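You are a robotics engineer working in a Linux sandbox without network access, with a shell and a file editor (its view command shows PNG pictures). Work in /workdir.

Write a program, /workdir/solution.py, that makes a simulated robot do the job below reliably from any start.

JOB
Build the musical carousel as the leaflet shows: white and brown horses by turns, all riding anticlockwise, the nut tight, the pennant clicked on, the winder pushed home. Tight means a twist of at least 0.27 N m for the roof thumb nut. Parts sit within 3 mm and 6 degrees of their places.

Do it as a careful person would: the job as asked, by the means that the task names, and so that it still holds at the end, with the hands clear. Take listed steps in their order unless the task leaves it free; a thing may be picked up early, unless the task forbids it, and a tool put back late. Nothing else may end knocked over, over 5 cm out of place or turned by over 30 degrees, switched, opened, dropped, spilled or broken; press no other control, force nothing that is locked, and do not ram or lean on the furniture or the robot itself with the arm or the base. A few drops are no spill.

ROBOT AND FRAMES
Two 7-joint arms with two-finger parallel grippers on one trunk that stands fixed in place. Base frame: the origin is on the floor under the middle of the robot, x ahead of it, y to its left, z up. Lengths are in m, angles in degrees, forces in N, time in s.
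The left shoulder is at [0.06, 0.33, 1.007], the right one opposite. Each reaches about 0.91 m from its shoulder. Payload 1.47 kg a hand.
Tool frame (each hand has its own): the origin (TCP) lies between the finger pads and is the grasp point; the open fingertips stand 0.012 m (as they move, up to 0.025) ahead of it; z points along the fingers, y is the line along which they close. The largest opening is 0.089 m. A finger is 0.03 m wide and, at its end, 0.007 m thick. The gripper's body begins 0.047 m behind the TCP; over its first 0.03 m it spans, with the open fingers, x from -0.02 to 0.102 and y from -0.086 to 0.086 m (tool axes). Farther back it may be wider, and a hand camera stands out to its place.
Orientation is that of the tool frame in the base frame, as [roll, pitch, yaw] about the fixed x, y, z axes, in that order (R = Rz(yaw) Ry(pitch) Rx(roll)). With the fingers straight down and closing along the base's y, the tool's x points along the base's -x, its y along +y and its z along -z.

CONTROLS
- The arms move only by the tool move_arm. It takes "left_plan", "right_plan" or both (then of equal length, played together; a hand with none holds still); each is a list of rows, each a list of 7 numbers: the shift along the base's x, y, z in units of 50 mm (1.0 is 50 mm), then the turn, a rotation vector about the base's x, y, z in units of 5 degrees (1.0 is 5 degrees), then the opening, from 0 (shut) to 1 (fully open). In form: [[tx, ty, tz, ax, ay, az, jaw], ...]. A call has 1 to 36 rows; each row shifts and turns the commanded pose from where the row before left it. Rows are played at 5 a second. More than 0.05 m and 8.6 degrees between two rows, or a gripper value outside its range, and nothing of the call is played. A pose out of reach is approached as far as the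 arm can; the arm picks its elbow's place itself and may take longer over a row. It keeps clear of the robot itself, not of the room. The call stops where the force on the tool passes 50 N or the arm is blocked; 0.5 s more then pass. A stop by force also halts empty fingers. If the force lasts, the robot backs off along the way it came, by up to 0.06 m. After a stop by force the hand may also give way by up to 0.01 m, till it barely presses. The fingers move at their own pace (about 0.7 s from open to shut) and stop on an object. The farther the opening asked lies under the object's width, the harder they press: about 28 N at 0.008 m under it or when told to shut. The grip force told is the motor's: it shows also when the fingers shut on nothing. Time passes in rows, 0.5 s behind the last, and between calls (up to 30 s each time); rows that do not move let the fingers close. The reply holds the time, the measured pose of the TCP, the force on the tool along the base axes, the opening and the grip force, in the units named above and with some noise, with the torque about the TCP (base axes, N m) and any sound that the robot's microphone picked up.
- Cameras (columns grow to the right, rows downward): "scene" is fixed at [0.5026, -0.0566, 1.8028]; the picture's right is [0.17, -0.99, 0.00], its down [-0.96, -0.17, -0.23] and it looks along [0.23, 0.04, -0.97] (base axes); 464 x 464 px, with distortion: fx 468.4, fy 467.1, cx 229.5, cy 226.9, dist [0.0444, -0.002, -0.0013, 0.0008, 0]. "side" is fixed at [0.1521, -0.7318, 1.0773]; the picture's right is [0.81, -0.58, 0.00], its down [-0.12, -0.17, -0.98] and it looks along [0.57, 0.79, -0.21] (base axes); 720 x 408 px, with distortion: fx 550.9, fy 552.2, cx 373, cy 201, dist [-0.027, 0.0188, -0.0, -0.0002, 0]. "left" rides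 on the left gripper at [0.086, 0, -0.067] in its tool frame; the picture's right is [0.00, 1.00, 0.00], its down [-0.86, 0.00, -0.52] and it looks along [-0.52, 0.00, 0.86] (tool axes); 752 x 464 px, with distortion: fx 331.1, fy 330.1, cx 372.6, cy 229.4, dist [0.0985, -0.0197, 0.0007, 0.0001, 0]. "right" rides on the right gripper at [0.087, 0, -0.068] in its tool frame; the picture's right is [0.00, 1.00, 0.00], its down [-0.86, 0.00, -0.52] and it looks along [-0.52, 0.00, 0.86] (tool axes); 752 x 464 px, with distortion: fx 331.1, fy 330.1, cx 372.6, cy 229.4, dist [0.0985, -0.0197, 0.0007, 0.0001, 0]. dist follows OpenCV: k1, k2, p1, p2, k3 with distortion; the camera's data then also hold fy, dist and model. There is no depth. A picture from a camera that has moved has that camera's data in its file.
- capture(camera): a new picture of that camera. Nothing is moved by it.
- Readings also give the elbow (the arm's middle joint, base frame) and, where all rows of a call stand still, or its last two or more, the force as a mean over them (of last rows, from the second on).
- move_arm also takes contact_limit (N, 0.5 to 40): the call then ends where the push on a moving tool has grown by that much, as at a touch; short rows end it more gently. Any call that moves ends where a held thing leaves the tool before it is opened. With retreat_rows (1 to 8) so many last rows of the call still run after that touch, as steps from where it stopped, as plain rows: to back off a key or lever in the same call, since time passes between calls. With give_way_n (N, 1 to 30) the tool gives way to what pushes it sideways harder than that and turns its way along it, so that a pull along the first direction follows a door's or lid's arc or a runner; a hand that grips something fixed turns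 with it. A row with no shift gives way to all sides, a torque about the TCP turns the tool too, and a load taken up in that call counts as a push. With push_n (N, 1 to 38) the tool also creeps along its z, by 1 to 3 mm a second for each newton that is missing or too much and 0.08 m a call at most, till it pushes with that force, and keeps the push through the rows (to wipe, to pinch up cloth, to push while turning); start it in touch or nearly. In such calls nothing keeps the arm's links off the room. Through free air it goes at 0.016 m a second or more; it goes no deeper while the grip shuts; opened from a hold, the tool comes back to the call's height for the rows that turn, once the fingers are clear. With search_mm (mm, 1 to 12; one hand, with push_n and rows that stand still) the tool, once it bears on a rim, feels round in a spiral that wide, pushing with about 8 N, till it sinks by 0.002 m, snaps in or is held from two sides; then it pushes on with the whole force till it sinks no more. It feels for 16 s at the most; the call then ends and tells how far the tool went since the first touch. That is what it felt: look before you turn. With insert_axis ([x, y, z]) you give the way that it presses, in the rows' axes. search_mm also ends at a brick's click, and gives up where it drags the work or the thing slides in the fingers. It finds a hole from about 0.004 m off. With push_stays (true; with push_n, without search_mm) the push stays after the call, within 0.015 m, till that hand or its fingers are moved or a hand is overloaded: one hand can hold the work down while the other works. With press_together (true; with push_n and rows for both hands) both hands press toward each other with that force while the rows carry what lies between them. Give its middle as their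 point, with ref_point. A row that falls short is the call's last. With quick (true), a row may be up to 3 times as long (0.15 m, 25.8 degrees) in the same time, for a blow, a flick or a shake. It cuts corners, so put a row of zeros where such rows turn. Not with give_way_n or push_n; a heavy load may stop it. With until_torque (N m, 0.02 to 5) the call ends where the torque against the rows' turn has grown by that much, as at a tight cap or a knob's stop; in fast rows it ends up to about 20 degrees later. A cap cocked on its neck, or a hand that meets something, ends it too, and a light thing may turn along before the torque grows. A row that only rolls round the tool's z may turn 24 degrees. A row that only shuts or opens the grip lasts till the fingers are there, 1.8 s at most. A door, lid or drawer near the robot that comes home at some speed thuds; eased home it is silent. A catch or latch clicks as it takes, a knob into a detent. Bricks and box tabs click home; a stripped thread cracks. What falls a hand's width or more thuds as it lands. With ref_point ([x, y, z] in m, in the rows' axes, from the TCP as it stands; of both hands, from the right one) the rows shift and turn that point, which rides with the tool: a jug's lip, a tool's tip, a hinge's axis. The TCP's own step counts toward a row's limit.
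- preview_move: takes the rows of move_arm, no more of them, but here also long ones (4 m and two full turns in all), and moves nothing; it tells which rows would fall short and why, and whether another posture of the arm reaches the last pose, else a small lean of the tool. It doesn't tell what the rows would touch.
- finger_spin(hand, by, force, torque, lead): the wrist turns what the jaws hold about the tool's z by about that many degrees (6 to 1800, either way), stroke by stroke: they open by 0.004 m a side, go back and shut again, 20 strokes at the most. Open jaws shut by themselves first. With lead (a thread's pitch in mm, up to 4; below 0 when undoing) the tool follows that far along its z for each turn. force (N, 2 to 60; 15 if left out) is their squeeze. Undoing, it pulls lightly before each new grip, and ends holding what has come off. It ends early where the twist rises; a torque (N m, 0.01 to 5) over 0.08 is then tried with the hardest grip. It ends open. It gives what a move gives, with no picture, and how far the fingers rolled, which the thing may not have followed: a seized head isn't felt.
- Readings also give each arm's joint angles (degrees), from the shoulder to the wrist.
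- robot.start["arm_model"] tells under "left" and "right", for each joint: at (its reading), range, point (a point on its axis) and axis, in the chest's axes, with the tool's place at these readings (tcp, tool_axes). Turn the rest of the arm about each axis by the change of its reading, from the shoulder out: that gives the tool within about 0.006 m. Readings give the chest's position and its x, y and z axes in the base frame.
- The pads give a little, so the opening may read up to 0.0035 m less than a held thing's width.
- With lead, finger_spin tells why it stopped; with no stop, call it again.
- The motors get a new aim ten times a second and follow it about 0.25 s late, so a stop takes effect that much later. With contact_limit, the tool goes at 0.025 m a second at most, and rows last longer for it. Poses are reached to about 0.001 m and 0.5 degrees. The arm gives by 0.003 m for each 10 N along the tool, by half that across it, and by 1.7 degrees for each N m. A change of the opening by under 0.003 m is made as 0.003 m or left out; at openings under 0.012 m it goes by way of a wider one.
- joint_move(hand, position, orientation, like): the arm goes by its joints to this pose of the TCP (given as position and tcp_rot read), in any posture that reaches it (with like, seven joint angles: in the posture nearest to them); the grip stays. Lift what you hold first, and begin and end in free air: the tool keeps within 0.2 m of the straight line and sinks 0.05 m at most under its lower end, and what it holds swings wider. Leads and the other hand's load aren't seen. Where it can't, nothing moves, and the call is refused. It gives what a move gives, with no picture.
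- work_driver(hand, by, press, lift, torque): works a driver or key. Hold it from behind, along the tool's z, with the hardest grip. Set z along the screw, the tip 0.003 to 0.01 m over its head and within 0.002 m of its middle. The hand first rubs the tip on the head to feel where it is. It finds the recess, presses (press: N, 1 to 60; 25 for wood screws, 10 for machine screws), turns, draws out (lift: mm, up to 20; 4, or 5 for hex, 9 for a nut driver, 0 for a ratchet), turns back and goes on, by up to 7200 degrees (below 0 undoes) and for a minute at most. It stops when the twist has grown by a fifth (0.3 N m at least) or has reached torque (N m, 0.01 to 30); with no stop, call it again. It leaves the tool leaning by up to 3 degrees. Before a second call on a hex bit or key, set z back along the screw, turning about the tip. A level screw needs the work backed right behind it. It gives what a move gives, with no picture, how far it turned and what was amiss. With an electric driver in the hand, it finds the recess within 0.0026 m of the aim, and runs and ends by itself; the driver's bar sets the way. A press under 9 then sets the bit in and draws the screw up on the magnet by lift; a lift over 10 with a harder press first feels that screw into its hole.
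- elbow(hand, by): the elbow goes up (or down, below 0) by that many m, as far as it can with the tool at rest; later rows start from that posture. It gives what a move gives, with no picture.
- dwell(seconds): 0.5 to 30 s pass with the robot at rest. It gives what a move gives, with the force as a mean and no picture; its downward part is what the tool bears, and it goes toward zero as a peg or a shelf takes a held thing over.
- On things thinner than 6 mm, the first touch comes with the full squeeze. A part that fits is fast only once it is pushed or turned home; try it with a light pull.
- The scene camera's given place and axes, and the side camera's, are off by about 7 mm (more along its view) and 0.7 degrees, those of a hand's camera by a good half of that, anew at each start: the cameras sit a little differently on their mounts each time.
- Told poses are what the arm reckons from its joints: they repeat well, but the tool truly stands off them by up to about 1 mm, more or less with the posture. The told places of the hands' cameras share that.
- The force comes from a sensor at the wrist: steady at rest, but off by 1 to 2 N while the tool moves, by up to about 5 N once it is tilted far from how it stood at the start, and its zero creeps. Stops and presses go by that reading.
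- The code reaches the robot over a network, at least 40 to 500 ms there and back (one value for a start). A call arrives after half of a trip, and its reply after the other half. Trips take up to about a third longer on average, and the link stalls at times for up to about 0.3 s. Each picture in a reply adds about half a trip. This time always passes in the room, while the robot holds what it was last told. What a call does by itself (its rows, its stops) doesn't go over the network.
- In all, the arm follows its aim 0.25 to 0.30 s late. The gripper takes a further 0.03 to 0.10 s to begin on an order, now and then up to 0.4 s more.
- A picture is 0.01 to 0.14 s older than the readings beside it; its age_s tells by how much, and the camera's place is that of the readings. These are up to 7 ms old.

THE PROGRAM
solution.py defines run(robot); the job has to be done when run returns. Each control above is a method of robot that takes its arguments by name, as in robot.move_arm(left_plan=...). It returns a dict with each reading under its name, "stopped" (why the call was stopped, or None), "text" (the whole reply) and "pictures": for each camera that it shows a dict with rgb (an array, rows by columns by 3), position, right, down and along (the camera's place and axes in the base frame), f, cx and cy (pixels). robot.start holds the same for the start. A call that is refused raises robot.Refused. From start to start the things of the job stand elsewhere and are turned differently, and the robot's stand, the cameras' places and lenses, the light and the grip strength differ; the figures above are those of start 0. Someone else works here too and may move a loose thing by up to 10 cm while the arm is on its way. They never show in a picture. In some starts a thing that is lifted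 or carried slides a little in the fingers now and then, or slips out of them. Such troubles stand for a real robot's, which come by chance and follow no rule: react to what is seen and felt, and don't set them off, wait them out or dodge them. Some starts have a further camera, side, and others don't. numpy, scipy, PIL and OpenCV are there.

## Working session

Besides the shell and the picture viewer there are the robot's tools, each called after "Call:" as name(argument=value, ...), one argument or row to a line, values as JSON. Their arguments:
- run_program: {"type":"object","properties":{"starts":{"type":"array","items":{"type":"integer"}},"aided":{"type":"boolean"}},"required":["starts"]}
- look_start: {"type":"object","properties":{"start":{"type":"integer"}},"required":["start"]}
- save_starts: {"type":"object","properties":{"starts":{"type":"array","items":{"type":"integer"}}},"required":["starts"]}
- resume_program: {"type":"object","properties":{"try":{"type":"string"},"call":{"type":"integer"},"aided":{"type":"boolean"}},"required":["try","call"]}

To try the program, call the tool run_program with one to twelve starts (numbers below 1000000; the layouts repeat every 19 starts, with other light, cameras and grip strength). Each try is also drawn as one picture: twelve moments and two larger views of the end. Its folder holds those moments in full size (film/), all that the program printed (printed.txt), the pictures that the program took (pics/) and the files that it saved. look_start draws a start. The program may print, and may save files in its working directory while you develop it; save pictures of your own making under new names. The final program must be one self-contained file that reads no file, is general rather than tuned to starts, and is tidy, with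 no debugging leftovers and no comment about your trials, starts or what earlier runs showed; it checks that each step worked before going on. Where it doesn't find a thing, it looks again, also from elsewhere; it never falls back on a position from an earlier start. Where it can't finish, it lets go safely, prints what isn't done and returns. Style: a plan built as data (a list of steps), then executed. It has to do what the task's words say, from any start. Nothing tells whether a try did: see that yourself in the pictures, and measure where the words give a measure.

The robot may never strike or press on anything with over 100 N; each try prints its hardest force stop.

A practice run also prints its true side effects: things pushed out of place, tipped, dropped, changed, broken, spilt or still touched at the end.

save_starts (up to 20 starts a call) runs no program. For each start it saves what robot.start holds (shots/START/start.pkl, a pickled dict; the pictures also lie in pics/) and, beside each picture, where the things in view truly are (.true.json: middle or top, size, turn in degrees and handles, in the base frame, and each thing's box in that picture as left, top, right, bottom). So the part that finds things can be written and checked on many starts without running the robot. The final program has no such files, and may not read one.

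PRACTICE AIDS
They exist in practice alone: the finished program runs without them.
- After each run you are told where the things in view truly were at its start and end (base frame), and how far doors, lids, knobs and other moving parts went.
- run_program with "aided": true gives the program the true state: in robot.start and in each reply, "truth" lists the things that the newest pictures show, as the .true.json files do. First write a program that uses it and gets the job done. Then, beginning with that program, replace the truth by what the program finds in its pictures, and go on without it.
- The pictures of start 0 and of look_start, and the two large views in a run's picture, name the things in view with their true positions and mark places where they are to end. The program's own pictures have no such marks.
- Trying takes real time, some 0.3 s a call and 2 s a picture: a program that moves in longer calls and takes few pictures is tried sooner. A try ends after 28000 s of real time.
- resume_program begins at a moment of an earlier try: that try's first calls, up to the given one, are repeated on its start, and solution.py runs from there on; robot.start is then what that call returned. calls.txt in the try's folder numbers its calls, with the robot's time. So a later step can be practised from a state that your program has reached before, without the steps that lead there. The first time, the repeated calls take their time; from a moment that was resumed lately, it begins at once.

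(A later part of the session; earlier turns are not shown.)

```bash
cd /workdir && cat src/d_arm.py src/e_bench.py
```

```text
# ---------------------------------------------------------------- the arms

WIDEST = 89 * MM
STILL = [0] * 6
HAND_CAMERA = shift(0.0865, 0, -0.068) @ turn(z=90) @ turn(x=-31.13)


class Trouble(Exception):
    """A step didn't go as it should."""


class Shortfall(Trouble):
    """A step was done, but not well enough; nothing has gone astray."""


def leaning(heading, tilt):
    """The tool turned so that its fingers point down and by `tilt` toward `heading`.

    The hand's camera looks toward `heading`, 31 degrees higher than the fingers.
    """
    return turn(z=heading) @ turn(y=180 - tilt)


def heading_of(pose):
    return yaw_of(pose @ turn(y=180))


def looking_at(point, heading, tilt, distance):
    """The tool's pose that has the point in the middle of the hand camera's picture."""
    return shift(*point) @ leaning(heading, tilt) @ shift(*-apply(HAND_CAMERA, distance * UP))


def fingertips(opening):
    """How far the fingertips stand ahead of the TCP: the fingers swing on 55 mm links."""
    return np.sqrt(0.055 ** 2 - (0.0355 - (WIDEST - opening) / 2) ** 2) - 0.030


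def slabs(*levels):
    return Block([(x, y, z) for xs, ys, z in levels for x in xs for y in ys], HIDDEN)


@lru_cache(maxsize=None)
def gripper_solids(opening_mm):
    """The fingers, their links, the body with the box on its back, the camera and its stalk."""
    half, tip = opening_mm / 2, fingertips(opening_mm * MM) / MM
    solids = []
    for s in (-1, 1):
        solids += [slabs(((-15, 15), (s * half, s * (half + 7.5)), tip),
                         ((-15, 15), (s * half, s * (half + 16)), tip - 40)),
                   slabs(((-16, 16), (s * half, s * (half + 20)), tip - 38),
                         ((-16, 16), (s * 14, s * (60 + 0.6 * half)), -42),
                         ((-16, 16), (s * 14, s * (60 + 0.6 * half)), -70))]
    return solids + [slabs(((-20, 29), (-53, 53), -47), ((-38, 38), (-48, 48), -155)),
                     slabs(((-40, 40), (-52, 40), -155), ((-40, 40), (-52, 40), -230)),
                     box((-58, -30), (-35, 35), (-122, -84), HIDDEN),
                     upright([(71, -86), (98, -69), (109, -90), (83, -107)], (-14, 14), HIDDEN),
                     upright([(34, -131), (34, -119), (76, -93), (82, -101)], (-6, 6), HIDDEN)]


def headroom(pose, opening):
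    """How far the gripper stays above the felt."""
    return min(apply(pose, solid.corners)[:, 2].min() for solid in gripper_solids(round(opening / MM))) - FELT_HEIGHT


def envelope(part):
    directions = unit(np.array(np.meshgrid(*[np.arange(-2, 3)] * 3)).reshape(3, -1).T)
    return Block(part.surface[np.unique((part.surface @ directions.T).argmax(axis=0))] / MM, ANY, part.local)


def strain(joints):
    """From 0 to 1 as the elbow or the wrist nears the end of its easy range."""
    return np.abs((joints[3:] - [98, 0, 86, 0]) / [62, 120, 64, 165]).max()


class Chain:
    """An arm's joints, to tell which poses it reaches at ease with the elbow up."""

    def __init__(self, start, side):
        model = start["arm_model"][side]
        chest = shift(*start["chest position"])
        chest[:3, :3] = np.array(start["chest axes"]).T
        self.at = np.array(model["at"])
        self.points = apply(chest, model["point"])
        self.axes = unit(np.array(model["axis"]) @ chest[:3, :3].T)
        self.tool = chest @ shift(*model["tcp"])
        self.tool[:3, :3] = chest[:3, :3] @ np.array(model["tool_axes"]).T

    def forward(self, joints):
        turns = Rotation.from_rotvec(self.axes * np.radians(joints - self.at)[:, None]).as_matrix()
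        pose, points, axes = np.eye(4), [], []
        for point, axis, rotation in zip(self.points, self.axes, turns):
            points.append(apply(pose, point))
            axes.append(pose[:3, :3] @ axis)
            joint = shift(*(point - rotation @ point))
            joint[:3, :3] = rotation
            pose = pose @ joint
        return pose @ self.tool, np.array(points), np.array(axes)

    def bearing(self, pose):
        """The direction from the shoulder to the wrist."""
        x, y, _ = apply(pose, -0.247 * UP) - self.points[0]
        return np.degrees(np.arctan2(y, x))

    def wound(self, pose):
        """The tool's heading, counted so that it never passes the last joint's stop."""
        return self.bearing(pose) + wrap(heading_of(pose) - self.bearing(pose) - 180)

    def posture(self, pose, seed=None):
        """Joint angles for the pose, or None where the arm would be stretched or cramped."""
        sense, bearing = np.sign(self.axes[0, 2]), self.bearing(pose)
        joints = np.array([sense * bearing, 30, 0, 85, 0, 65, sense * (bearing - self.wound(pose))]
                          if seed is None else seed, float)
        for _ in range(20):
            now, points, axes = self.forward(joints)
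            error = np.r_[pose[:3, 3] - now[:3, 3], 0.3 * np.radians(rotvec(pose @ inv(now)))]
            if norm(error) < 0.5 * MM:
                return joints if strain(joints) < 1 else None
            effect = np.r_[np.cross(axes, now[:3, 3] - points).T, 0.3 * axes.T] * [1, 1, 0, 1, 1, 1, 1]
            step = effect.T @ np.linalg.solve(effect @ effect.T + 1e-4 * np.eye(6), error)
            joints += np.degrees(step) * min(1, 0.4 / np.abs(step).max())
        return None


class Hand:
    """One arm with its gripper and camera.  `error` is how the tool was last seen off its told pose."""

    def __init__(self, robot, side):
        self.robot, self.side = robot, side
        self.chain, self.camera = Chain(robot.start, side), Camera()
        self.outward = 1 if side == "left" else -1
        self.rest = shift(0.5, 0.48 * self.outward, 1.03) @ leaning(-120 * self.outward, 0)
        self.error, self.held, self.gripped = np.eye(4), None, 0.0
        self.take_in(robot.start)
        self.opening = self.width

    def read(self, name):
        return np.array(self.reply[f"{self.side}_{name}"], float)

    def take_in(self, reply):
        self.reply = reply
        self.told, self.width = shift(*self.read("position")), float(self.read("width"))
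        self.told[:3, :3] = Rotation.from_euler("xyz", self.read("tcp_rot"), degrees=True).as_matrix()

    @property
    def pose(self):
        return self.error @ self.told

    @property
    def gripper(self):
        return Body("gripper", gripper_solids(round(self.width / MM)), self.pose)

    @property
    def forearm(self):
        elbow, _, wrist = self.chain.forward(self.read("joint angles"))[1][3:6]
        length, pose = norm(wrist - elbow) / MM, shift(*elbow)
        pose[:3, :3] = Rotation.align_vectors(wrist - elbow, UP)[0].as_matrix()
        profile = [(0, -60, HIDDEN), (60, -40, HIDDEN), (60, length + 40, HIDDEN), (0, length + 60)]
        return Body("forearm", [Lathe(profile)], pose, spacing=0.02)

    @property
    def load(self):
        """A block round what the hand holds, in the tool's frame."""
        return envelope(self.held) if self.held else None

    def bringing(self, pose):
        """The tool's pose that has the held part at this pose."""
        return pose @ inv(self.held.local)

    def play(self, rows, **options):
        """Plays the rows; tells why they were cut short, or None."""
        jaw = float(np.clip(self.opening / WIDEST, 0, 1))
        for first in range(0, len(rows), 36):
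            plan = [[float(value) for value in row] + [jaw] for row in rows[first:first + 36]]
            self.take_in(self.robot.move_arm(**{f"{self.side}_plan": plan}, **options))
            if self.held and self.width < self.gripped - 5 * MM:
                part, self.held = self.held, None
                part.attach(None if part.parent is self else part.parent)
                raise Trouble(f"the {part.name} slipped out of the fingers")
            if self.reply["stopped"]:
                return self.reply["stopped"]
        return None

    def move(self, *goals, pace=0.045, spin=8.5, pause=0, **options):
        """Goes straight from goal to goal, in rows of `pace` m and `spin` degrees at most."""
        rows = []
        for start, goal in zip((self.pose, *goals), goals):
            move, twist = goal[:3, 3] - start[:3, 3], rotvec(goal @ inv(start))
            count = int(max(norm(move) / pace, norm(twist) / spin)) + 1
            rows += [[*move / count / 0.05, *twist / count / 5]] * count
        return self.play(rows + [STILL] * pause, **options)

    def settle(self, goal, point=(0, 0, 0)):
        """Goes to a nearby pose, with this point of the tool's frame as exactly as the arm's steps allow."""
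        if np.abs(rotvec(goal @ inv(self.pose))).max() > 0.5:
            self.move(goal, pace=0.01, pause=1)
        for gain in (1, 0.8, 0.6, 0.6):
            off = apply(goal, point) - apply(self.pose, point)
            if norm(off) < 0.6 * MM:
                break
            self.move(shift(*gain * off) @ self.pose, pace=0.01, pause=1)

    def circle(self, point, goal):
        """Goes round the upright through the point to a pose."""
        angle = self.chain.wound(self.pose) - self.chain.wound(goal)
        yaws = np.linspace(angle, 0, 2 + int(abs(angle) / 7.5))[1:]
        self.move(*[shift(*point) @ turn(z=yaw) @ shift(*-point) @ goal for yaw in yaws], pause=1)
        self.move(goal, pause=1)

    def feel(self, goal):
        """Goes slowly to a nearby pose; tells whether nothing stood in the way."""
        return any(not self.move(goal, pace=0.005, contact_limit=4) or norm((goal - self.pose)[:3, 3]) < 1.5 * MM
                   for _ in range(2))

    def torque_about(self, point):
        """The torque on the tool about the upright through the point."""
        return (self.read("ft_torque") + np.cross(self.pose[:3, 3] - point, self.read("force")))[2]

    def jaws(self, opening):
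        self.opening = opening
        self.play([STILL] * 2)

    def swing(self, goal):
        """Goes to a pose in free air by the joints, which also sets the elbow upright."""
        angles = Rotation.from_matrix(goal[:3, :3]).as_euler("xyz", degrees=True)
        self.take_in(self.robot.joint_move(hand=self.side, position=goal[:3, 3].tolist(),
                                           orientation=angles.tolist(),
                                           like=self.chain.posture(goal).tolist()))

    def look(self):
        picture = self.robot.capture(camera=self.side)["pictures"][self.side]
        fingers = Body("fingers", gripper_solids(round(self.width / MM))[:5], self.told)
        return View(picture, self.camera, [fingers], self.told @ HAND_CAMERA)

    def clearance(self, pose, opening, points, joints=None, load=None):
        """The least distance of the gripper, its load and the forearm from the points, up to 0.05 m."""
        solids = gripper_solids(round(opening / MM)) + ([load] if load else [])
        local = apply(inv(pose), points[((points - apply(pose, -0.07 * UP)) ** 2).sum(axis=1) < 0.24 ** 2])
        least = 0.05
        for solid in solids:
            near = local[((local - solid.centre) ** 2).sum(axis=1) < (solid.radius + least) ** 2]
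            least = min(least, solid.distance(near))
        if joints is not None:
            elbow, _, wrist = self.chain.forward(joints)[1][3:6]
            arm = np.linspace(elbow, wrist, 8)
            high = points[points[:, 2] > arm[:, 2].min() - 0.12][::3]
            least = min(least, norm(high[:, None] - arm).min(initial=1.0) - 0.07)
        return least

    def between(self, start, goal, pace=0.03):
        """Poses on the straight way, turning the way round that the wrist allows."""
        swing = self.chain.wound(goal) - self.chain.wound(start)
        lean = rotvec(inv(turn(z=swing) @ start) @ goal)
        move = goal[:3, 3] - start[:3, 3]
        count = int(np.ceil(max(norm(move) / pace, (abs(swing) + norm(lean)) / 7.9) - 1e-6))
        upright_start = shift(*-start[:3, 3]) @ start
        return [shift(*(start[:3, 3] + share * move)) @ turn(z=share * swing) @ upright_start
                @ turn(*share * lean) for share in np.arange(1, count + 1) / max(count, 1)]

    def route(self, goal, points):
        """The shortest way to the goal over some stops in free air that keeps clear of the points, or None."""
        start, load = self.pose, self.load
        margins = [self.clearance(end, self.opening, points, self.chain.posture(end), load) - 2 * MM
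                   for end in (start, goal)]

        def passable(poses):
            joints = None
            for pose in poses:
                margin = min(0.02, *[least + 0.15 * max(0, norm(pose[:3, 3] - end[:3, 3]) - 0.04)
                                     for least, end in zip(margins, (start, goal))])
                joints = self.chain.posture(pose, joints)
                if joints is None or self.clearance(pose, self.opening, points, joints, load) < margin:
                    return False
            return True

        stops = []
        for end in (start, goal):
            places = [end[:3, 3] + rise * way for rise in (0.04, 0.09, 0.15, 0.22) for way in (UP, -end[:3, 2])]
            places += product((0.54, 0.62), self.outward * np.array([-0.1, 0.05, 0.2, 0.35]), (0.9, 1.0, 1.08))
            stops += [shift(*(place - end[:3, 3])) @ end for place in places]
        stops = [start, goal] + [stop for stop in stops if passable([stop])]
        spots = np.array([[*stop[:3, 3], self.chain.wound(stop) / 300] for stop in stops])
        lengths, legs = norm(spots[:, None] - spots) + 0.03, {}
        for _ in range(400):
            before, path = dijkstra(lengths, indices=0, return_predecessors=True)[1], [1]
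            while path[0] > 0:
                path.insert(0, before[path[0]])
            if path[0] < 0:
                break
            for a, b in zip(path, path[1:]):
                if (a, b) not in legs:
                    legs[a, b] = passable(self.between(stops[a], stops[b], 0.012))
                    lengths[a, b] *= legs[a, b]
            if all(legs[leg] for leg in zip(path, path[1:])):
                return [pose for a, b in zip(path, path[1:]) for pose in self.between(stops[a], stops[b]) + [stops[b]]]
        return None

# ---------------------------------------------------------------- the workbench

# What each hand looks at first: how far out and back on the board, heading, tilt and distance.
SURVEY = [(0.2, -0.04, 90, -10, 0.26), (0.2, -0.02, 20, 5, 0.28), (0.13, -0.02, -90, 0, 0.3),
          (0.05, -0.03, -55, 25, 0.3), (0.19, -0.05, -165, -22, 0.31)]


class Bench:
    """The two hands, and the board with the parts as far as they have been found."""

    def __init__(self, robot):
        self.robot, self.hands = robot, [Hand(robot, side) for side in ("left", "right")]
        self.overhead, self.parts = Camera(), kit()
        self.board, self.leaflet, self.stands = Body("board", BOARD), Body("leaflet", LEAFLET, spacing=0.03), []

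    @property
    def things(self):
        return [body for body in (self.board, *self.stands, *self.parts.values()) if body.pose is not None]

    def other(self, hand):
        return self.hands[hand is self.hands[0]]

    # ------------------------------------------------------------ getting about

    def obstacles(self, hand, without=()):
        """Points on all that the hand has to keep clear of."""
        bodies = [body for body in (*self.things[1:], self.leaflet) if body not in (hand.held, *without)]
        if self.other(hand) not in without:
            bodies += [self.other(hand).gripper, self.other(hand).forearm]
        return np.concatenate([apply(body.pose, body.surface) for body in bodies])

    def travel(self, hand, goal, *keep_off):
        poses = hand.route(goal, np.concatenate([self.obstacles(hand), *keep_off]))
        if poses is None:
            raise Trouble(f"the {hand.side} hand has no free way")
        if hand.move(*poses, pause=1):
            raise Trouble(f"the {hand.side} hand was stopped on its way")
        if norm((goal - hand.pose)[:3, 3]) > 8 * MM or norm(rotvec(goal @ inv(hand.pose))) > 4:
            raise Trouble(f"the {hand.side} hand fell short of its aim")

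    def park(self, hand):
        if norm(hand.pose[:3, 3] - hand.rest[:3, 3]) > 0.02:
            self.travel(hand, hand.rest)

    def stand_back(self):
        """Opens the hands a little, draws them back from whatever they are at, and parks them."""
        for hand in self.hands:
            hand.held = None
            hand.jaws(min(hand.width + 8 * MM, WIDEST))
            if hand.clearance(hand.pose, hand.opening, self.obstacles(hand)) < 0.01:
                hand.move(hand.pose @ BACK_OFF, pace=0.005, contact_limit=8)
        for hand in self.hands * 2:
            with suppress(Trouble):
                self.park(hand)

    def watch(self, hand, point, across=None):
        """Brings a free hand to where its camera sees the point, best at right angles to a heading."""
        points, hiding = self.obstacles(hand), self.things + [self.other(hand).gripper]
        hand.opening, choices = WIDEST, []
        for heading, tilt, distance in product(range(0, 360, 15), (15, 30, 45), (0.2, 0.24, 0.28)):
            pose = looking_at(point, heading, tilt, distance)
            askew = 0 if across is None else np.cos(np.radians(heading - across)) ** 2
            swing = abs(hand.chain.wound(pose) - hand.chain.wound(hand.pose)) / 360
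            choices.append((2 * askew + 5 * distance + abs(tilt - 30) / 100 + swing / 2, pose))
        for _, pose in sorted(choices, key=lambda choice: choice[0]):
            eye = (pose @ HAND_CAMERA)[:3, 3]
            if headroom(pose, hand.opening) < 0.03 or hand.clearance(pose, hand.opening, points) < 0.03:
                continue
            if cast(hiding, eye, unit(point - eye)[None])[0][0] > norm(point - eye) - 0.03:
                joints = hand.chain.posture(pose)
                if joints is None or hand.clearance(pose, hand.opening, points, joints) < 0.02:
                    continue
                poses = hand.route(pose, points)
                if poses and not hand.move(*poses, pause=1):
                    return True
        return False

    # ------------------------------------------------------------ finding things

    def look(self, hand, *watched):
        """Takes a picture; learns from it where the hand truly is, and how the parts have shifted."""
        view = hand.look()
        view.fingers += [self.other(hand).gripper, self.other(hand).forearm]
        held = [each.held for each in self.hands if each.held]
        still = [thing for thing in self.things if thing not in held]
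        frees = [thing.free(0.7 if thing in watched else 0.05) for thing in still if isinstance(thing, Part)]
        fit([view], still, [Free(view, 1, 0.1), *frees], held, (8, 5, 3, 2), density=6)
        hand.error = view.pose @ inv(view.told @ hand.camera.mount)
        view.fingers[0].pose = hand.pose
        return view

    def expect_all_in_place(self, views):
        for part in self.parts.values():
            if not part.parent and has_gone(views, part, self.things):
                raise Trouble(f"the {part.name} isn't where it was")

    def look_down(self):
        return View(self.robot.capture(camera="scene")["pictures"]["scene"], self.overhead)

    def overviews(self):
        """Pictures of the whole table: from above, then from each hand held high."""
        yield self.look_down()
        for hand in self.hands:
            hand.swing(looking_at((0.75, 0.05 * hand.outward, FELT_HEIGHT), 180, -20, 0.52))
            view = hand.look()
            hand.swing(hand.rest)
            yield view

    def find_board(self):
        for view in self.overviews():
            for self.board.pose in list(felt_patches(view)):
                learn_felt([view], [self.board])
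                fit([view], [self.board], [Free(self.board, 10, (0, 0, 3))])
                self.leaflet.pose = self.board.pose
                if agreement([view], self.board, []) > 0.5 and self.locate(self.parts["drum"], [view]):
                    return view
        raise Trouble("the board with the drum is not to be seen")

    def locate(self, part, views):
        """Searches the pictures for a loose part; tells whether it was found."""
        part.pose = None
        others, yaws = self.things, yaw_of(self.board.pose) + np.arange(0, max(part.period, 1), 15.0)
        x, y = np.meshgrid(*[np.arange(-half, half, 2.5 * MM) for half in FELT_SIZE / 2 + 0.03])
        places = apply(self.board.pose, np.stack([x, y, 0 * x], axis=-1)) * [1, 1, 0] + FELT_HEIGHT * UP
        search = Search(views, others[1:] + [self.leaflet])
        guesses = [guess for lie in part.lies for guess in search.guesses(part, lie, places, yaws)]
        best, best_pose = SEEN, None
        for support, part.pose in guesses:
            if support > max(0.2, *[0.75 * guess[0] for guess in guesses]):
                showing = best_views(views, part)
                fit(showing, [part], [part.free(5)], others, (8, 5, 3), density=6)
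                for part.pose in search.likely_turns(part):
                    fit(showing, [part], [part.free(5)], others, (5, 3, 2), density=6)
                    score = agreement(showing, part, others)
                    if score > best:
                        best, best_pose = score, part.pose
        part.pose = best_pose
        return best_pose is not None

    def tour(self, look):
        """Pictures of the board from both hands, which stay well above whatever may stand on it."""
        drum = self.parts["drum"]
        x, y = np.meshgrid(*np.linspace(-FELT_SIZE / 2, FELT_SIZE / 2, 30).T)
        unknown = np.r_[apply(self.board.pose, np.c_[x.ravel(), y.ravel(), np.full(x.size, 0.1)]),
                        apply(drum.pose, Lathe([(45, 100, ANY), (45, 215, ANY), (0, 215)]).surface(0.01))]
        views = []
        for hand in self.hands:
            for out, back, heading, tilt, distance in SURVEY:
                point = apply(self.board.pose, (-hand.outward * out, back, 0))
                point[2] = FELT_HEIGHT
                with suppress(Trouble):
                    self.travel(hand, looking_at(point, hand.outward * heading, tilt, distance), unknown)
                    views.append(look(hand))
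            self.travel(hand, hand.rest, unknown)
        return views

    def calibrate(self, views, reaches):
        """Fits the cameras' mounts together with all that has been found."""
        found = [part for part in self.parts.values() if part.pose is not None]
        frees = [Free(hand.camera, 6, 0.6) for hand in self.hands] + [Free(self.overhead, 20, 1.5)]
        frees += [Free(self.board, (6, 6, 1), (0, 0, 1))] + [part.free(5) for part in found]
        fit(views, [self.board, *found], frees, self.stands, reaches, density=7)
        learn_felt(views, self.things)

    def survey(self):
        for hand in self.hands:
            hand.swing(hand.rest)
        overview, views = self.find_board(), self.tour(Hand.look)
        learn_felt(views, self.things)
        drum = self.parts["drum"]
        rough = drum.pose[:3, 3]
        nearest_first = sorted(views, key=lambda view: -unit(rough - view.eye) @ view.pose[:3, 2])
        if not any(self.locate(drum, [view]) for view in nearest_first):
            raise Trouble("the hands' cameras don't show the drum")
        correction = shift(*(drum.pose[:3, 3] - rough)[:2], FELT_HEIGHT - self.board.pose[2, 3])
        self.board.pose = self.leaflet.pose = correction @ self.board.pose
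        if overview.camera is self.overhead:
            self.overhead.mount = inv(overview.told) @ correction @ overview.told
        self.calibrate(views + [overview], (16, 11, 7, 4))
        for part in self.parts.values():
            if self.locate(part, views) and part.stand:
                place = shift(*part.pose[:2, 3], self.board.pose[2, 3]) @ turn(z=yaw_of(part.pose))
                self.stands.append(Body("stand", part.stand, place))
        self.calibrate(views + [overview], (4, 2))

    def review(self):
        """Looks the board over again, and searches for the loose parts that aren't where they were."""
        views, lost = self.tour(self.look), []
        for part in self.parts.values():
            if not part.parent and (part.pose is None or refit(best_views(views, part, 2), part, self.things) < SEEN):
                lost.append(part)
        for part in lost:
            part.pose = None
        for part in lost:
            if not self.locate(part, views):
                raise Trouble(f"the {part.name} is not to be found")
            log("FOUND", part.name, fmt(part.pose)); near(part)
```

```bash
cd /workdir && cat src/f_grip.py src/g_steps.py
```

```text
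# ---------------------------------------------------------------- choosing a grip

ALL_ROUND = range(0, 360, 10)
BACK_OFF = shift(z=-0.06)


@dataclass
class Grip:
    """The tool's pose in the part's frame, the part's width there, and the openings to take and leave it.

    A grip that holds less surely than the others has a `cost`.
    """
    tool: np.ndarray
    width: float
    wide: float
    loose: float
    cost: float


def grips(width, corner, headings, tilts, inset=0, play=(16, 8), cost=0):
    """Grips whose lowest finger corner lies `inset` short of the point `corner`; all in mm."""
    return [Grip(shift(*np.array(corner) * MM) @ turn(z=heading) @ shift(-np.sign(tilt) * inset * MM)
                 @ leaning(0, tilt) @ shift(-np.sign(tilt) * 15 * MM, 0, -fingertips(width * MM)),
                 width * MM, (width + play[0]) * MM, (width + play[1]) * MM, cost)
            for tilt in tilts for heading in headings]


def awkwardness(hand, stations, limit):
    """How near the arm comes to its limits and to obstacles at these (pose, opening, points)."""
    total = 0
    for pose, opening, points in stations:
        joints = hand.chain.posture(pose)
        if joints is None or headroom(pose, opening) < 1 * MM:
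            return np.inf
        total += strain(joints) ** 12 + 3 * MM / max(hand.clearance(pose, opening, points, joints), 1e-6)
        if total > limit:
            return np.inf
    return total


def fits(grip, part):
    """Whether the fingers touch the part nowhere but where they grip it."""
    points = apply(inv(grip.tool), part.surface)
    return all(solid.distance(points) > 0 for opening in (grip.width + 2.5 * MM, grip.loose, grip.wide)
               for solid in gripper_solids(round(opening / MM)))


def choose_grip(bench, step, hands):
    """The hand, grip and seat with which the part is best taken and set in."""
    part, base = bench.parts[step.part], bench.parts[step.base]
    possible = [grip for grip in step.grips if fits(grip, part)]
    best, choice = 13.0, None
    for hand in hands:
        points = bench.obstacles(hand, without=[part, bench.other(hand)])
        for grip, seat in product(possible, step.seats(part, base)):
            take, leave = part.pose @ grip.tool, base.pose @ seat @ grip.tool
            swing = abs(hand.chain.wound(take) - hand.chain.wound(leave))
            cost = grip.cost + swing / 600 + 2 * (swing > 15) + 3 * (swing > 200)
            cost += 2 * max(0, -hand.outward * part.pose[1, 3])
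            stations = [(leave, grip.loose, points), (take, grip.wide, points),
                        (step.before(base.pose @ seat) @ grip.tool, grip.width, points),
                        (leave @ BACK_OFF, grip.loose, points), (take @ BACK_OFF, grip.wide, points)]
            stations += [(base.pose @ turn(z=yaw) @ seat @ grip.tool @ back, grip.loose, points[:0])
                         for yaw in range(step.wheel, 0, -45) for back in (np.eye(4), BACK_OFF)]
            cost += awkwardness(hand, stations, best - cost)
            if cost < best:
                best, choice = cost, (hand, grip, seat)
    if choice is None:
        raise Trouble(f"no hand can take the {part.name} and set it in")
    return choice


def easy_stroke(hand, place, grip, angle):
    """The grip turned anticlockwise round a place, in steps of 6 degrees, over the arc that strains the arm least."""
    poses = sorted((turn(z=yaw) @ grip.tool for yaw in range(0, 360, 6)),
                   key=lambda pose: hand.chain.wound(place @ pose))
    postures = [hand.chain.posture(place @ pose) for pose in poses]
    strains = np.array([1.5 if joints is None else strain(joints) for joints in postures])
    count = angle // 6 + 1
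    first = np.convolve(strains ** 8, np.ones(count), "valid").argmin()
    if strains.min() > 1:
        raise Trouble(f"the {hand.side} hand doesn't reach the nut")
    return [poses[index] for index in range(first, first + count) if strains[index] < 1]

# ---------------------------------------------------------------- the steps

PITCH = 1 * MM
SNUG, TIGHT, AMPLE = 0.12, 0.27, 0.36


@dataclass
class Step:
    """An action on a part.  Its seat is a pose in the base's frame, entered for `depth` mm against `way`.

    Once it sits, the base is turned on by `wheel` degrees.
    """
    action: Callable
    part: str
    base: str
    seat: np.ndarray
    depth: float
    grips: list
    way: tuple = (0, 0, 1)
    wheel: int = 0

    def __str__(self):
        return f"{self.action.__name__.replace('_', ' ')} the {self.part}"

    def seats(self, part, base):
        """The seat, turned in the ways that make no difference to the part."""
        if not part.period:
            return [self.seat @ turn(z=yaw_of(part.pose) - yaw_of(base.pose) + yaw) for yaw in (0, -30, 30)]
        return [self.seat @ turn(z=yaw) for yaw in range(0, 360, part.period)]

    def before(self, seat, gap=6):
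        """The part's pose `gap` mm short of where it begins to go in."""
        return seat @ shift(*np.array(self.way) * (self.depth + gap) * MM)


class Task:
    """One go at a step, which may use the share `leeway` of the job's tolerances."""

    def __init__(self, bench, step, leeway=1.0):
        self.bench, self.step, self.leeway = bench, step, leeway
        self.part, self.base, self.drum = (bench.parts[name] for name in (step.part, step.base, "drum"))
        self.hand = self.watcher = self.grip = self.seat = self.home = None

    @property
    def goal(self):
        return self.base.pose @ self.seat

    @property
    def way(self):
        return self.goal[:3, :3] @ self.step.way

    @property
    def to_go(self):
        return (self.part.pose[:3, 3] - self.goal[:3, 3]) @ self.way

    @property
    def entered(self):
        beside = norm((self.part.pose - self.goal)[:3, 3] - self.to_go * self.way)
        return beside < 5 * MM and self.to_go < (self.step.depth - 4) * MM

    def advance(self, distance, **options):
        return self.hand.move(shift(*-self.way * distance) @ self.hand.pose, **options)

    # ------------------------------------------------------------ taking and leaving

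    def choose(self, *hands):
        self.hand, self.grip, self.seat = choose_grip(self.bench, self.step, hands)
        self.watcher = self.bench.other(self.hand)
        log("STEP", self.step, self.hand.side, "heading %.0f tilt %.0f" % (heading_of(self.grip.tool), 180 - tilt_of(self.grip.tool)), fmt(self.grip.tool))

    def reach(self):
        """Looks at the part from near, and brings the open fingers round it."""
        bench, hand, part, grip = self.bench, self.hand, self.part, self.grip
        hand.opening = max(grip.wide, 0.05)
        bench.travel(hand, part.pose @ grip.tool @ BACK_OFF)
        was = part.pose
        view = bench.look(hand, part, self.drum)
        log("TAKE", part.name, fmt(inv(was) @ part.pose), "err", fmt(inv(hand.told) @ hand.pose), scores(bench, [view])); near(part)
        bench.expect_all_in_place([view])
        hand.opening = grip.wide
        hand.move(part.pose @ grip.tool @ shift(z=-0.035), pace=0.01)
        if not hand.feel(part.pose @ grip.tool):
            raise Trouble(f"the fingers met something beside the {part.name}")
        hand.settle(part.pose @ grip.tool)

    def grasp(self):
        hand, part, grip = self.hand, self.part, self.grip
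        if not self.watcher.held:
            self.bench.park(self.watcher)
        self.reach()
        hand.jaws(0)
        if not -4 * MM < hand.width - grip.width < 2.5 * MM:
            raise Trouble(f"the fingers didn't get hold of the {part.name}")
        hand.held, hand.gripped = part, hand.width

    def fetch(self):
        """Takes the part and brings it before its seat, where the other hand looks on."""
        self.choose(*self.bench.hands)
        self.grasp()
        hand, part = self.hand, self.part
        off = inv(hand.pose) @ part.pose @ self.grip.tool
        self.home, part.parent = part.pose, hand
        part.local = shift(off[0, 3], 0, off[2, 3]) @ turn(y=rotvec(off)[1]) @ inv(self.grip.tool)
        if not self.entered:
            hand.move(shift(z=0.025) @ hand.pose, pace=0.008)
            self.bench.travel(hand, hand.bringing(self.step.before(self.goal)))
        self.bench.watch(self.watcher, part.pose[:3, 3], heading_of(hand.pose))
        checkpoint("lined " + part.name)

    def leave(self):
        """Lets go, backs off and checks in the pictures that the part sits in its place."""
        hand, part = self.hand, self.part
        hand.held, part.parent, part.local = None, self.base, self.step.seat
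        hand.jaws(self.grip.loose)
        hand.move(hand.pose @ BACK_OFF, pace=0.015, pause=2)
        views = [self.bench.look(each, self.drum, self.base) for each in self.bench.hands]
        for _ in range(2):
            fit(views, [part], [Free(part, 2, (2, 2, 4 * bool(part.period)))], self.bench.things, (6, 3, 2))
        off = inv(self.step.seat) @ part.local
        log("LEFT", part.name, fmt(off), scores(self.bench, views)); near(part, self.base)
        if agreement(views, part, self.bench.things) < SEEN:
            part.attach(None)
            raise Trouble(f"the {part.name} isn't to be seen in its place")
        if max(norm(off[:3, 3]) / (3 * MM), norm(rotvec(off)) / 6) > self.leeway:
            raise Shortfall(f"the {part.name} sits {norm(off[:3, 3]) / MM:.1f} mm and {norm(rotvec(off)):.0f} degrees off")

    def give_up(self):
        """Sets a part that is still held down where it came from, unless it is in its seat already."""
        hand, part = self.hand, self.part
        if hand and part.parent is hand:
            if not self.entered:
                hand.move(shift(*self.way * 0.01) @ hand.pose, pace=0.005, contact_limit=5)
                self.bench.travel(hand, hand.bringing(shift(z=0.02) @ self.home))
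                hand.feel(hand.bringing(self.home))
            part.attach(None)

    # ------------------------------------------------------------ finding the way in

    def sight(self):
        """Finds the held part and its base in the pictures of both hands."""
        bench, part, base = self.bench, self.part, self.base
        was, base_was = part.local, base.pose
        views = [bench.look(each, self.drum) for each in (self.hand, self.watcher)]
        refit(views, part, bench.things)
        fit(views, [base], [base.free(0.3)], bench.things, (10, 6, 3))
        fit(views, [part, base], [part.free(0.5), base.free(0.3), Free(views[1], 0.3, 0)], bench.things, (3, 2))
        log("SIGHT", fmt(inv(was) @ part.local), "base", fmt(inv(base_was) @ base.pose), [round(float(agreement([v], p, bench.things)), 2) for p in (part, base) for v in views]); near(part)

    def line_up(self):
        """Brings the part right before the mouth of its seat, or square with it if it is in already."""
        self.sight()
        gap = self.to_go / MM - self.step.depth if self.entered else 2.5
        self.hand.settle(self.hand.bringing(self.step.before(self.goal, gap)), self.part.local[:3, 3])

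    def enter(self):
        """Sets the part into the mouth of its seat; where it lands on the rim, aims anew and feels round."""
        for tries in range(1, 10):
            self.line_up()
            if not self.entered:
                self.advance(9 * MM, pace=0.0015, contact_limit=1.5, pause=1)
            log("PECK", fmt(inv(self.goal) @ self.part.pose))
            for _ in range(3):
                if not self.entered:
                    self.advance(1.3 * MM, pace=0.0007)
                    log("COAX", fmt(inv(self.goal) @ self.part.pose), self.hand.read("force"))
            if tries % 3 == 0 and not self.entered:
                self.hand.play([STILL] * 2, push_n=2, search_mm=3, insert_axis=(-self.way).tolist())
                log("SEARCH", fmt(inv(self.goal) @ self.part.pose))
            if self.entered:
                return
            self.withdraw()
        raise Trouble(f"the {self.part.name} doesn't find its way in")

    def withdraw(self):
        for pause in (0, 2):
            self.advance(self.to_go - (self.step.depth + 6) * MM, pace=0.005, pause=pause)

    def lower(self):
        """Slides the part on till it touches its seat."""
        for _ in range(12):
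            if self.to_go < 0:
                return
            if self.to_go > 0.015:
                self.advance(min(self.to_go - 0.008, 0.06), pace=0.005, contact_limit=2.5, pause=2)
                continue
            self.advance(self.to_go + 3 * MM, pace=0.002, contact_limit=2.5, pause=2)
            log("AT", fmt(inv(self.goal) @ self.part.pose))
            if self.to_go < 1.5 * MM:
                return
        raise Trouble(f"the {self.part.name} sticks short of its seat")

    def twist(self, angle, axis, spin=8.0, pause=3, **options):
        """Turns the hand clockwise about the upright through a point."""
        count = int(np.ceil(abs(angle) / spin))
        return self.hand.play([[0, 0, 0, 0, 0, -angle / count / 5]] * count + [STILL] * pause,
                              ref_point=(axis - self.hand.pose[:3, 3]).tolist(), **options)

    # ------------------------------------------------------------ the actions

    def set_in(self):
        self.fetch()
        self.enter()
        self.lower()
        self.leave()

    def push_home(self):
        """Slides the winder in by small steps, till the light drum gives way with it."""
        self.fetch()
        for _ in range(4):
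            self.line_up()
            while self.to_go > -0.7 * MM:
                before, stride = self.to_go, np.clip(self.to_go + MM, 2 * MM, 3.5 * MM)
                self.advance(stride, pace=0.0009, pause=1)
                self.bench.look(self.watcher, self.drum)
                log("AT", fmt(inv(self.goal) @ self.part.pose), fmt(self.drum.pose))
                if before - self.to_go < stride / 4:
                    break
            if self.to_go < 1.5 * MM:
                return self.leave()
            self.withdraw()
        raise Trouble("the winder doesn't find its way in")

    def mount(self):
        """Sets a horse in, and by it turns the platform on, and square with the drum."""
        self.fetch()
        self.enter()
        self.lower()
        platform = self.base
        platform.wheeled = max(platform.wheeled, self.step.wheel)
        angle = wrap(platform.wheeled - 90 - yaw_of(platform.local))
        log("ASKEW", angle)
        if abs(angle) > 1.5:
            count = int(abs(angle) / 31) + 1
            for _ in range(count):
                self.twist(-angle / count, platform.pose[:3, 3], spin=2.5, pause=1)
                platform.local = platform.local @ turn(z=angle / count)
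                log("WHEEL", fmt(inv(self.goal) @ self.part.pose), self.hand.read("force"))
        self.leave()

    def screw_on(self):
        """Runs the nut down, stroke by stroke, till it is snug."""
        self.fetch()
        self.enter()
        self.advance(4 * MM, pace=0.001, contact_limit=2, pause=1)
        hand, nut, seated = self.hand, self.part, self.goal[2, 3]
        place = shift(z=self.to_go) @ self.goal
        axis, stroke = place[:3, 3], easy_stroke(hand, place, self.grip, 96)
        hand.held, nut.parent, nut.local = None, self.drum, self.seat
        log("STROKE", axis * 1000, [round(heading_of(place @ p)) for p in stroke]); checkpoint("on thread")
        for _ in range(45):
            hand.jaws(self.grip.loose)
            hand.move(shift(z=3 * MM) @ hand.pose, pause=1)
            hand.circle(axis, place @ stroke[-1])
            hand.jaws(0)
            start = hand.pose
            if self.twist(6 * len(stroke) - 6, axis, push_n=5, insert_axis=[0, 0, -1], until_torque=SNUG):
                if axis[2] < seated + 2.5 * MM:
                    break
                continue
            # The hand gives way to the nut, so the stroke's fixed point is the spindle's true place.
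            motion = hand.pose @ inv(start)
            axis[:2] += 0.7 * np.linalg.solve(np.eye(2) - motion[:2, :2], (apply(motion, axis) - axis)[:2])
            axis[2] = max(axis[2] + PITCH * yaw_of(motion) / 360, seated)
        else:
            raise Trouble("the nut doesn't come snug")
        log("SNUG", axis * 1000, fmt(self.drum.pose))
        hand.jaws(self.grip.loose)
        hand.move(shift(z=5 * MM) @ hand.pose, pause=1)
        self.leave()

    def wring(self, axis):
        """Twists the nut by small steps, till the fingers have slipped by one of its flats; gives the torque."""
        hand, idle, twists = self.hand, [], [0]
        for _ in range(4):
            hand.play([STILL])
            idle.append(hand.torque_about(axis))
        hand.jaws(0)
        while len(twists) <= 14 and np.mean(twists[-2:]) < AMPLE:
            self.twist(3, axis, pause=0)
            twists.append(hand.torque_about(axis) - np.mean(idle))
        log("TWISTS", np.array(twists), hand.read("grip_force"))
        self.twist(-2, axis, pause=0)
        hand.jaws(self.grip.wide)
        return np.convolve(twists, (0.5, 0.5)).max()

    def tighten(self):
        """Twists the nut tight, while the other hand holds the drum by its winder."""
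        steady, nut, peak = Task(self.bench, HOLD_WINDER), self.part, 0
        steady.choose(*self.bench.hands)
        self.choose(steady.watcher)
        hand = self.hand
        self.grip = replace(self.grip, tool=easy_stroke(hand, nut.pose, self.grip, 42)[-1])
        steady.grasp()
        self.reach()
        axis = nut.pose[:3, 3]
        for g in [self.grip] + [grips(23.5, (0, 0, z), [0], [t], i)[0] for t, i, z in ((-60, -4, -2), (-40, 2, 1), (-75, -16, -6), (-60, -10, 1))]:
            hand.circle(axis, nut.pose @ self.grip.tool)
            hand.move(nut.pose @ turn(z=heading_of(self.grip.tool) - heading_of(g.tool)) @ g.tool, spin=4, pause=1); hand.settle(nut.pose @ turn(z=heading_of(self.grip.tool) - heading_of(g.tool)) @ g.tool)
            peak = max(peak, self.wring(axis))
            self.bench.look(hand, self.drum); truth("nut", "l drum", "l roof"); axis = nut.pose[:3, 3]
        hand.circle(axis, nut.pose @ self.grip.tool)
        with suppress(Shortfall):
            self.leave()
        with suppress(Shortfall):
            steady.advance(3 * MM, pace=0.001, contact_limit=2.5, pause=1)
            steady.leave()
        if peak < TIGHT:
            print(f"the fingers slip on the nut at {peak:.2f} N m")

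    def click_on(self):
        """Presses on the pennant's shoulder, harder each time, till it is heard to snap on."""
        self.choose(*self.bench.hands)
        self.bench.park(self.watcher)
        self.reach()
        hand = self.hand
        hand.jaws(self.grip.width)
        self.advance(6 * MM, pace=0.0015, contact_limit=2, pause=1)
        for force in (15, 27, 38, 38):
            hand.play([STILL] * 10, push_n=force, insert_axis=[0, 0, -1])
            heard = hand.reply.get("heard", "")
            log("PRESS", force, heard); hand.look(); truth("pennant", "l drum")
            if heard:
                break
        hand.move(shift(z=0.004 + force * 0.7 * MM) @ hand.pose, pace=0.01, pause=1)
        hand.move(self.part.pose @ self.grip.tool, pace=0.005, contact_limit=2)
        self.leave()
        if not heard:
            raise Shortfall("the pennant doesn't click")

    def level(self):
        """Touches the winder's wings from above with both fingers, which lays them level and keeps it home."""
        self.choose(*self.bench.hands)
        self.part.local = self.seat
        self.bench.park(self.watcher)
        self.reach()
        self.bench.watch(self.watcher, self.part.pose[:3, 3], heading_of(self.hand.pose))
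        above = self.hand.pose
        self.hand.move(shift(z=-7 * MM) @ above, pace=0.001, contact_limit=1.5, pause=1)
        log("LEVEL", fmt(inv(above) @ self.hand.pose), self.hand.read("force"))
        self.hand.move(above, pace=0.002)
        self.leave()
```

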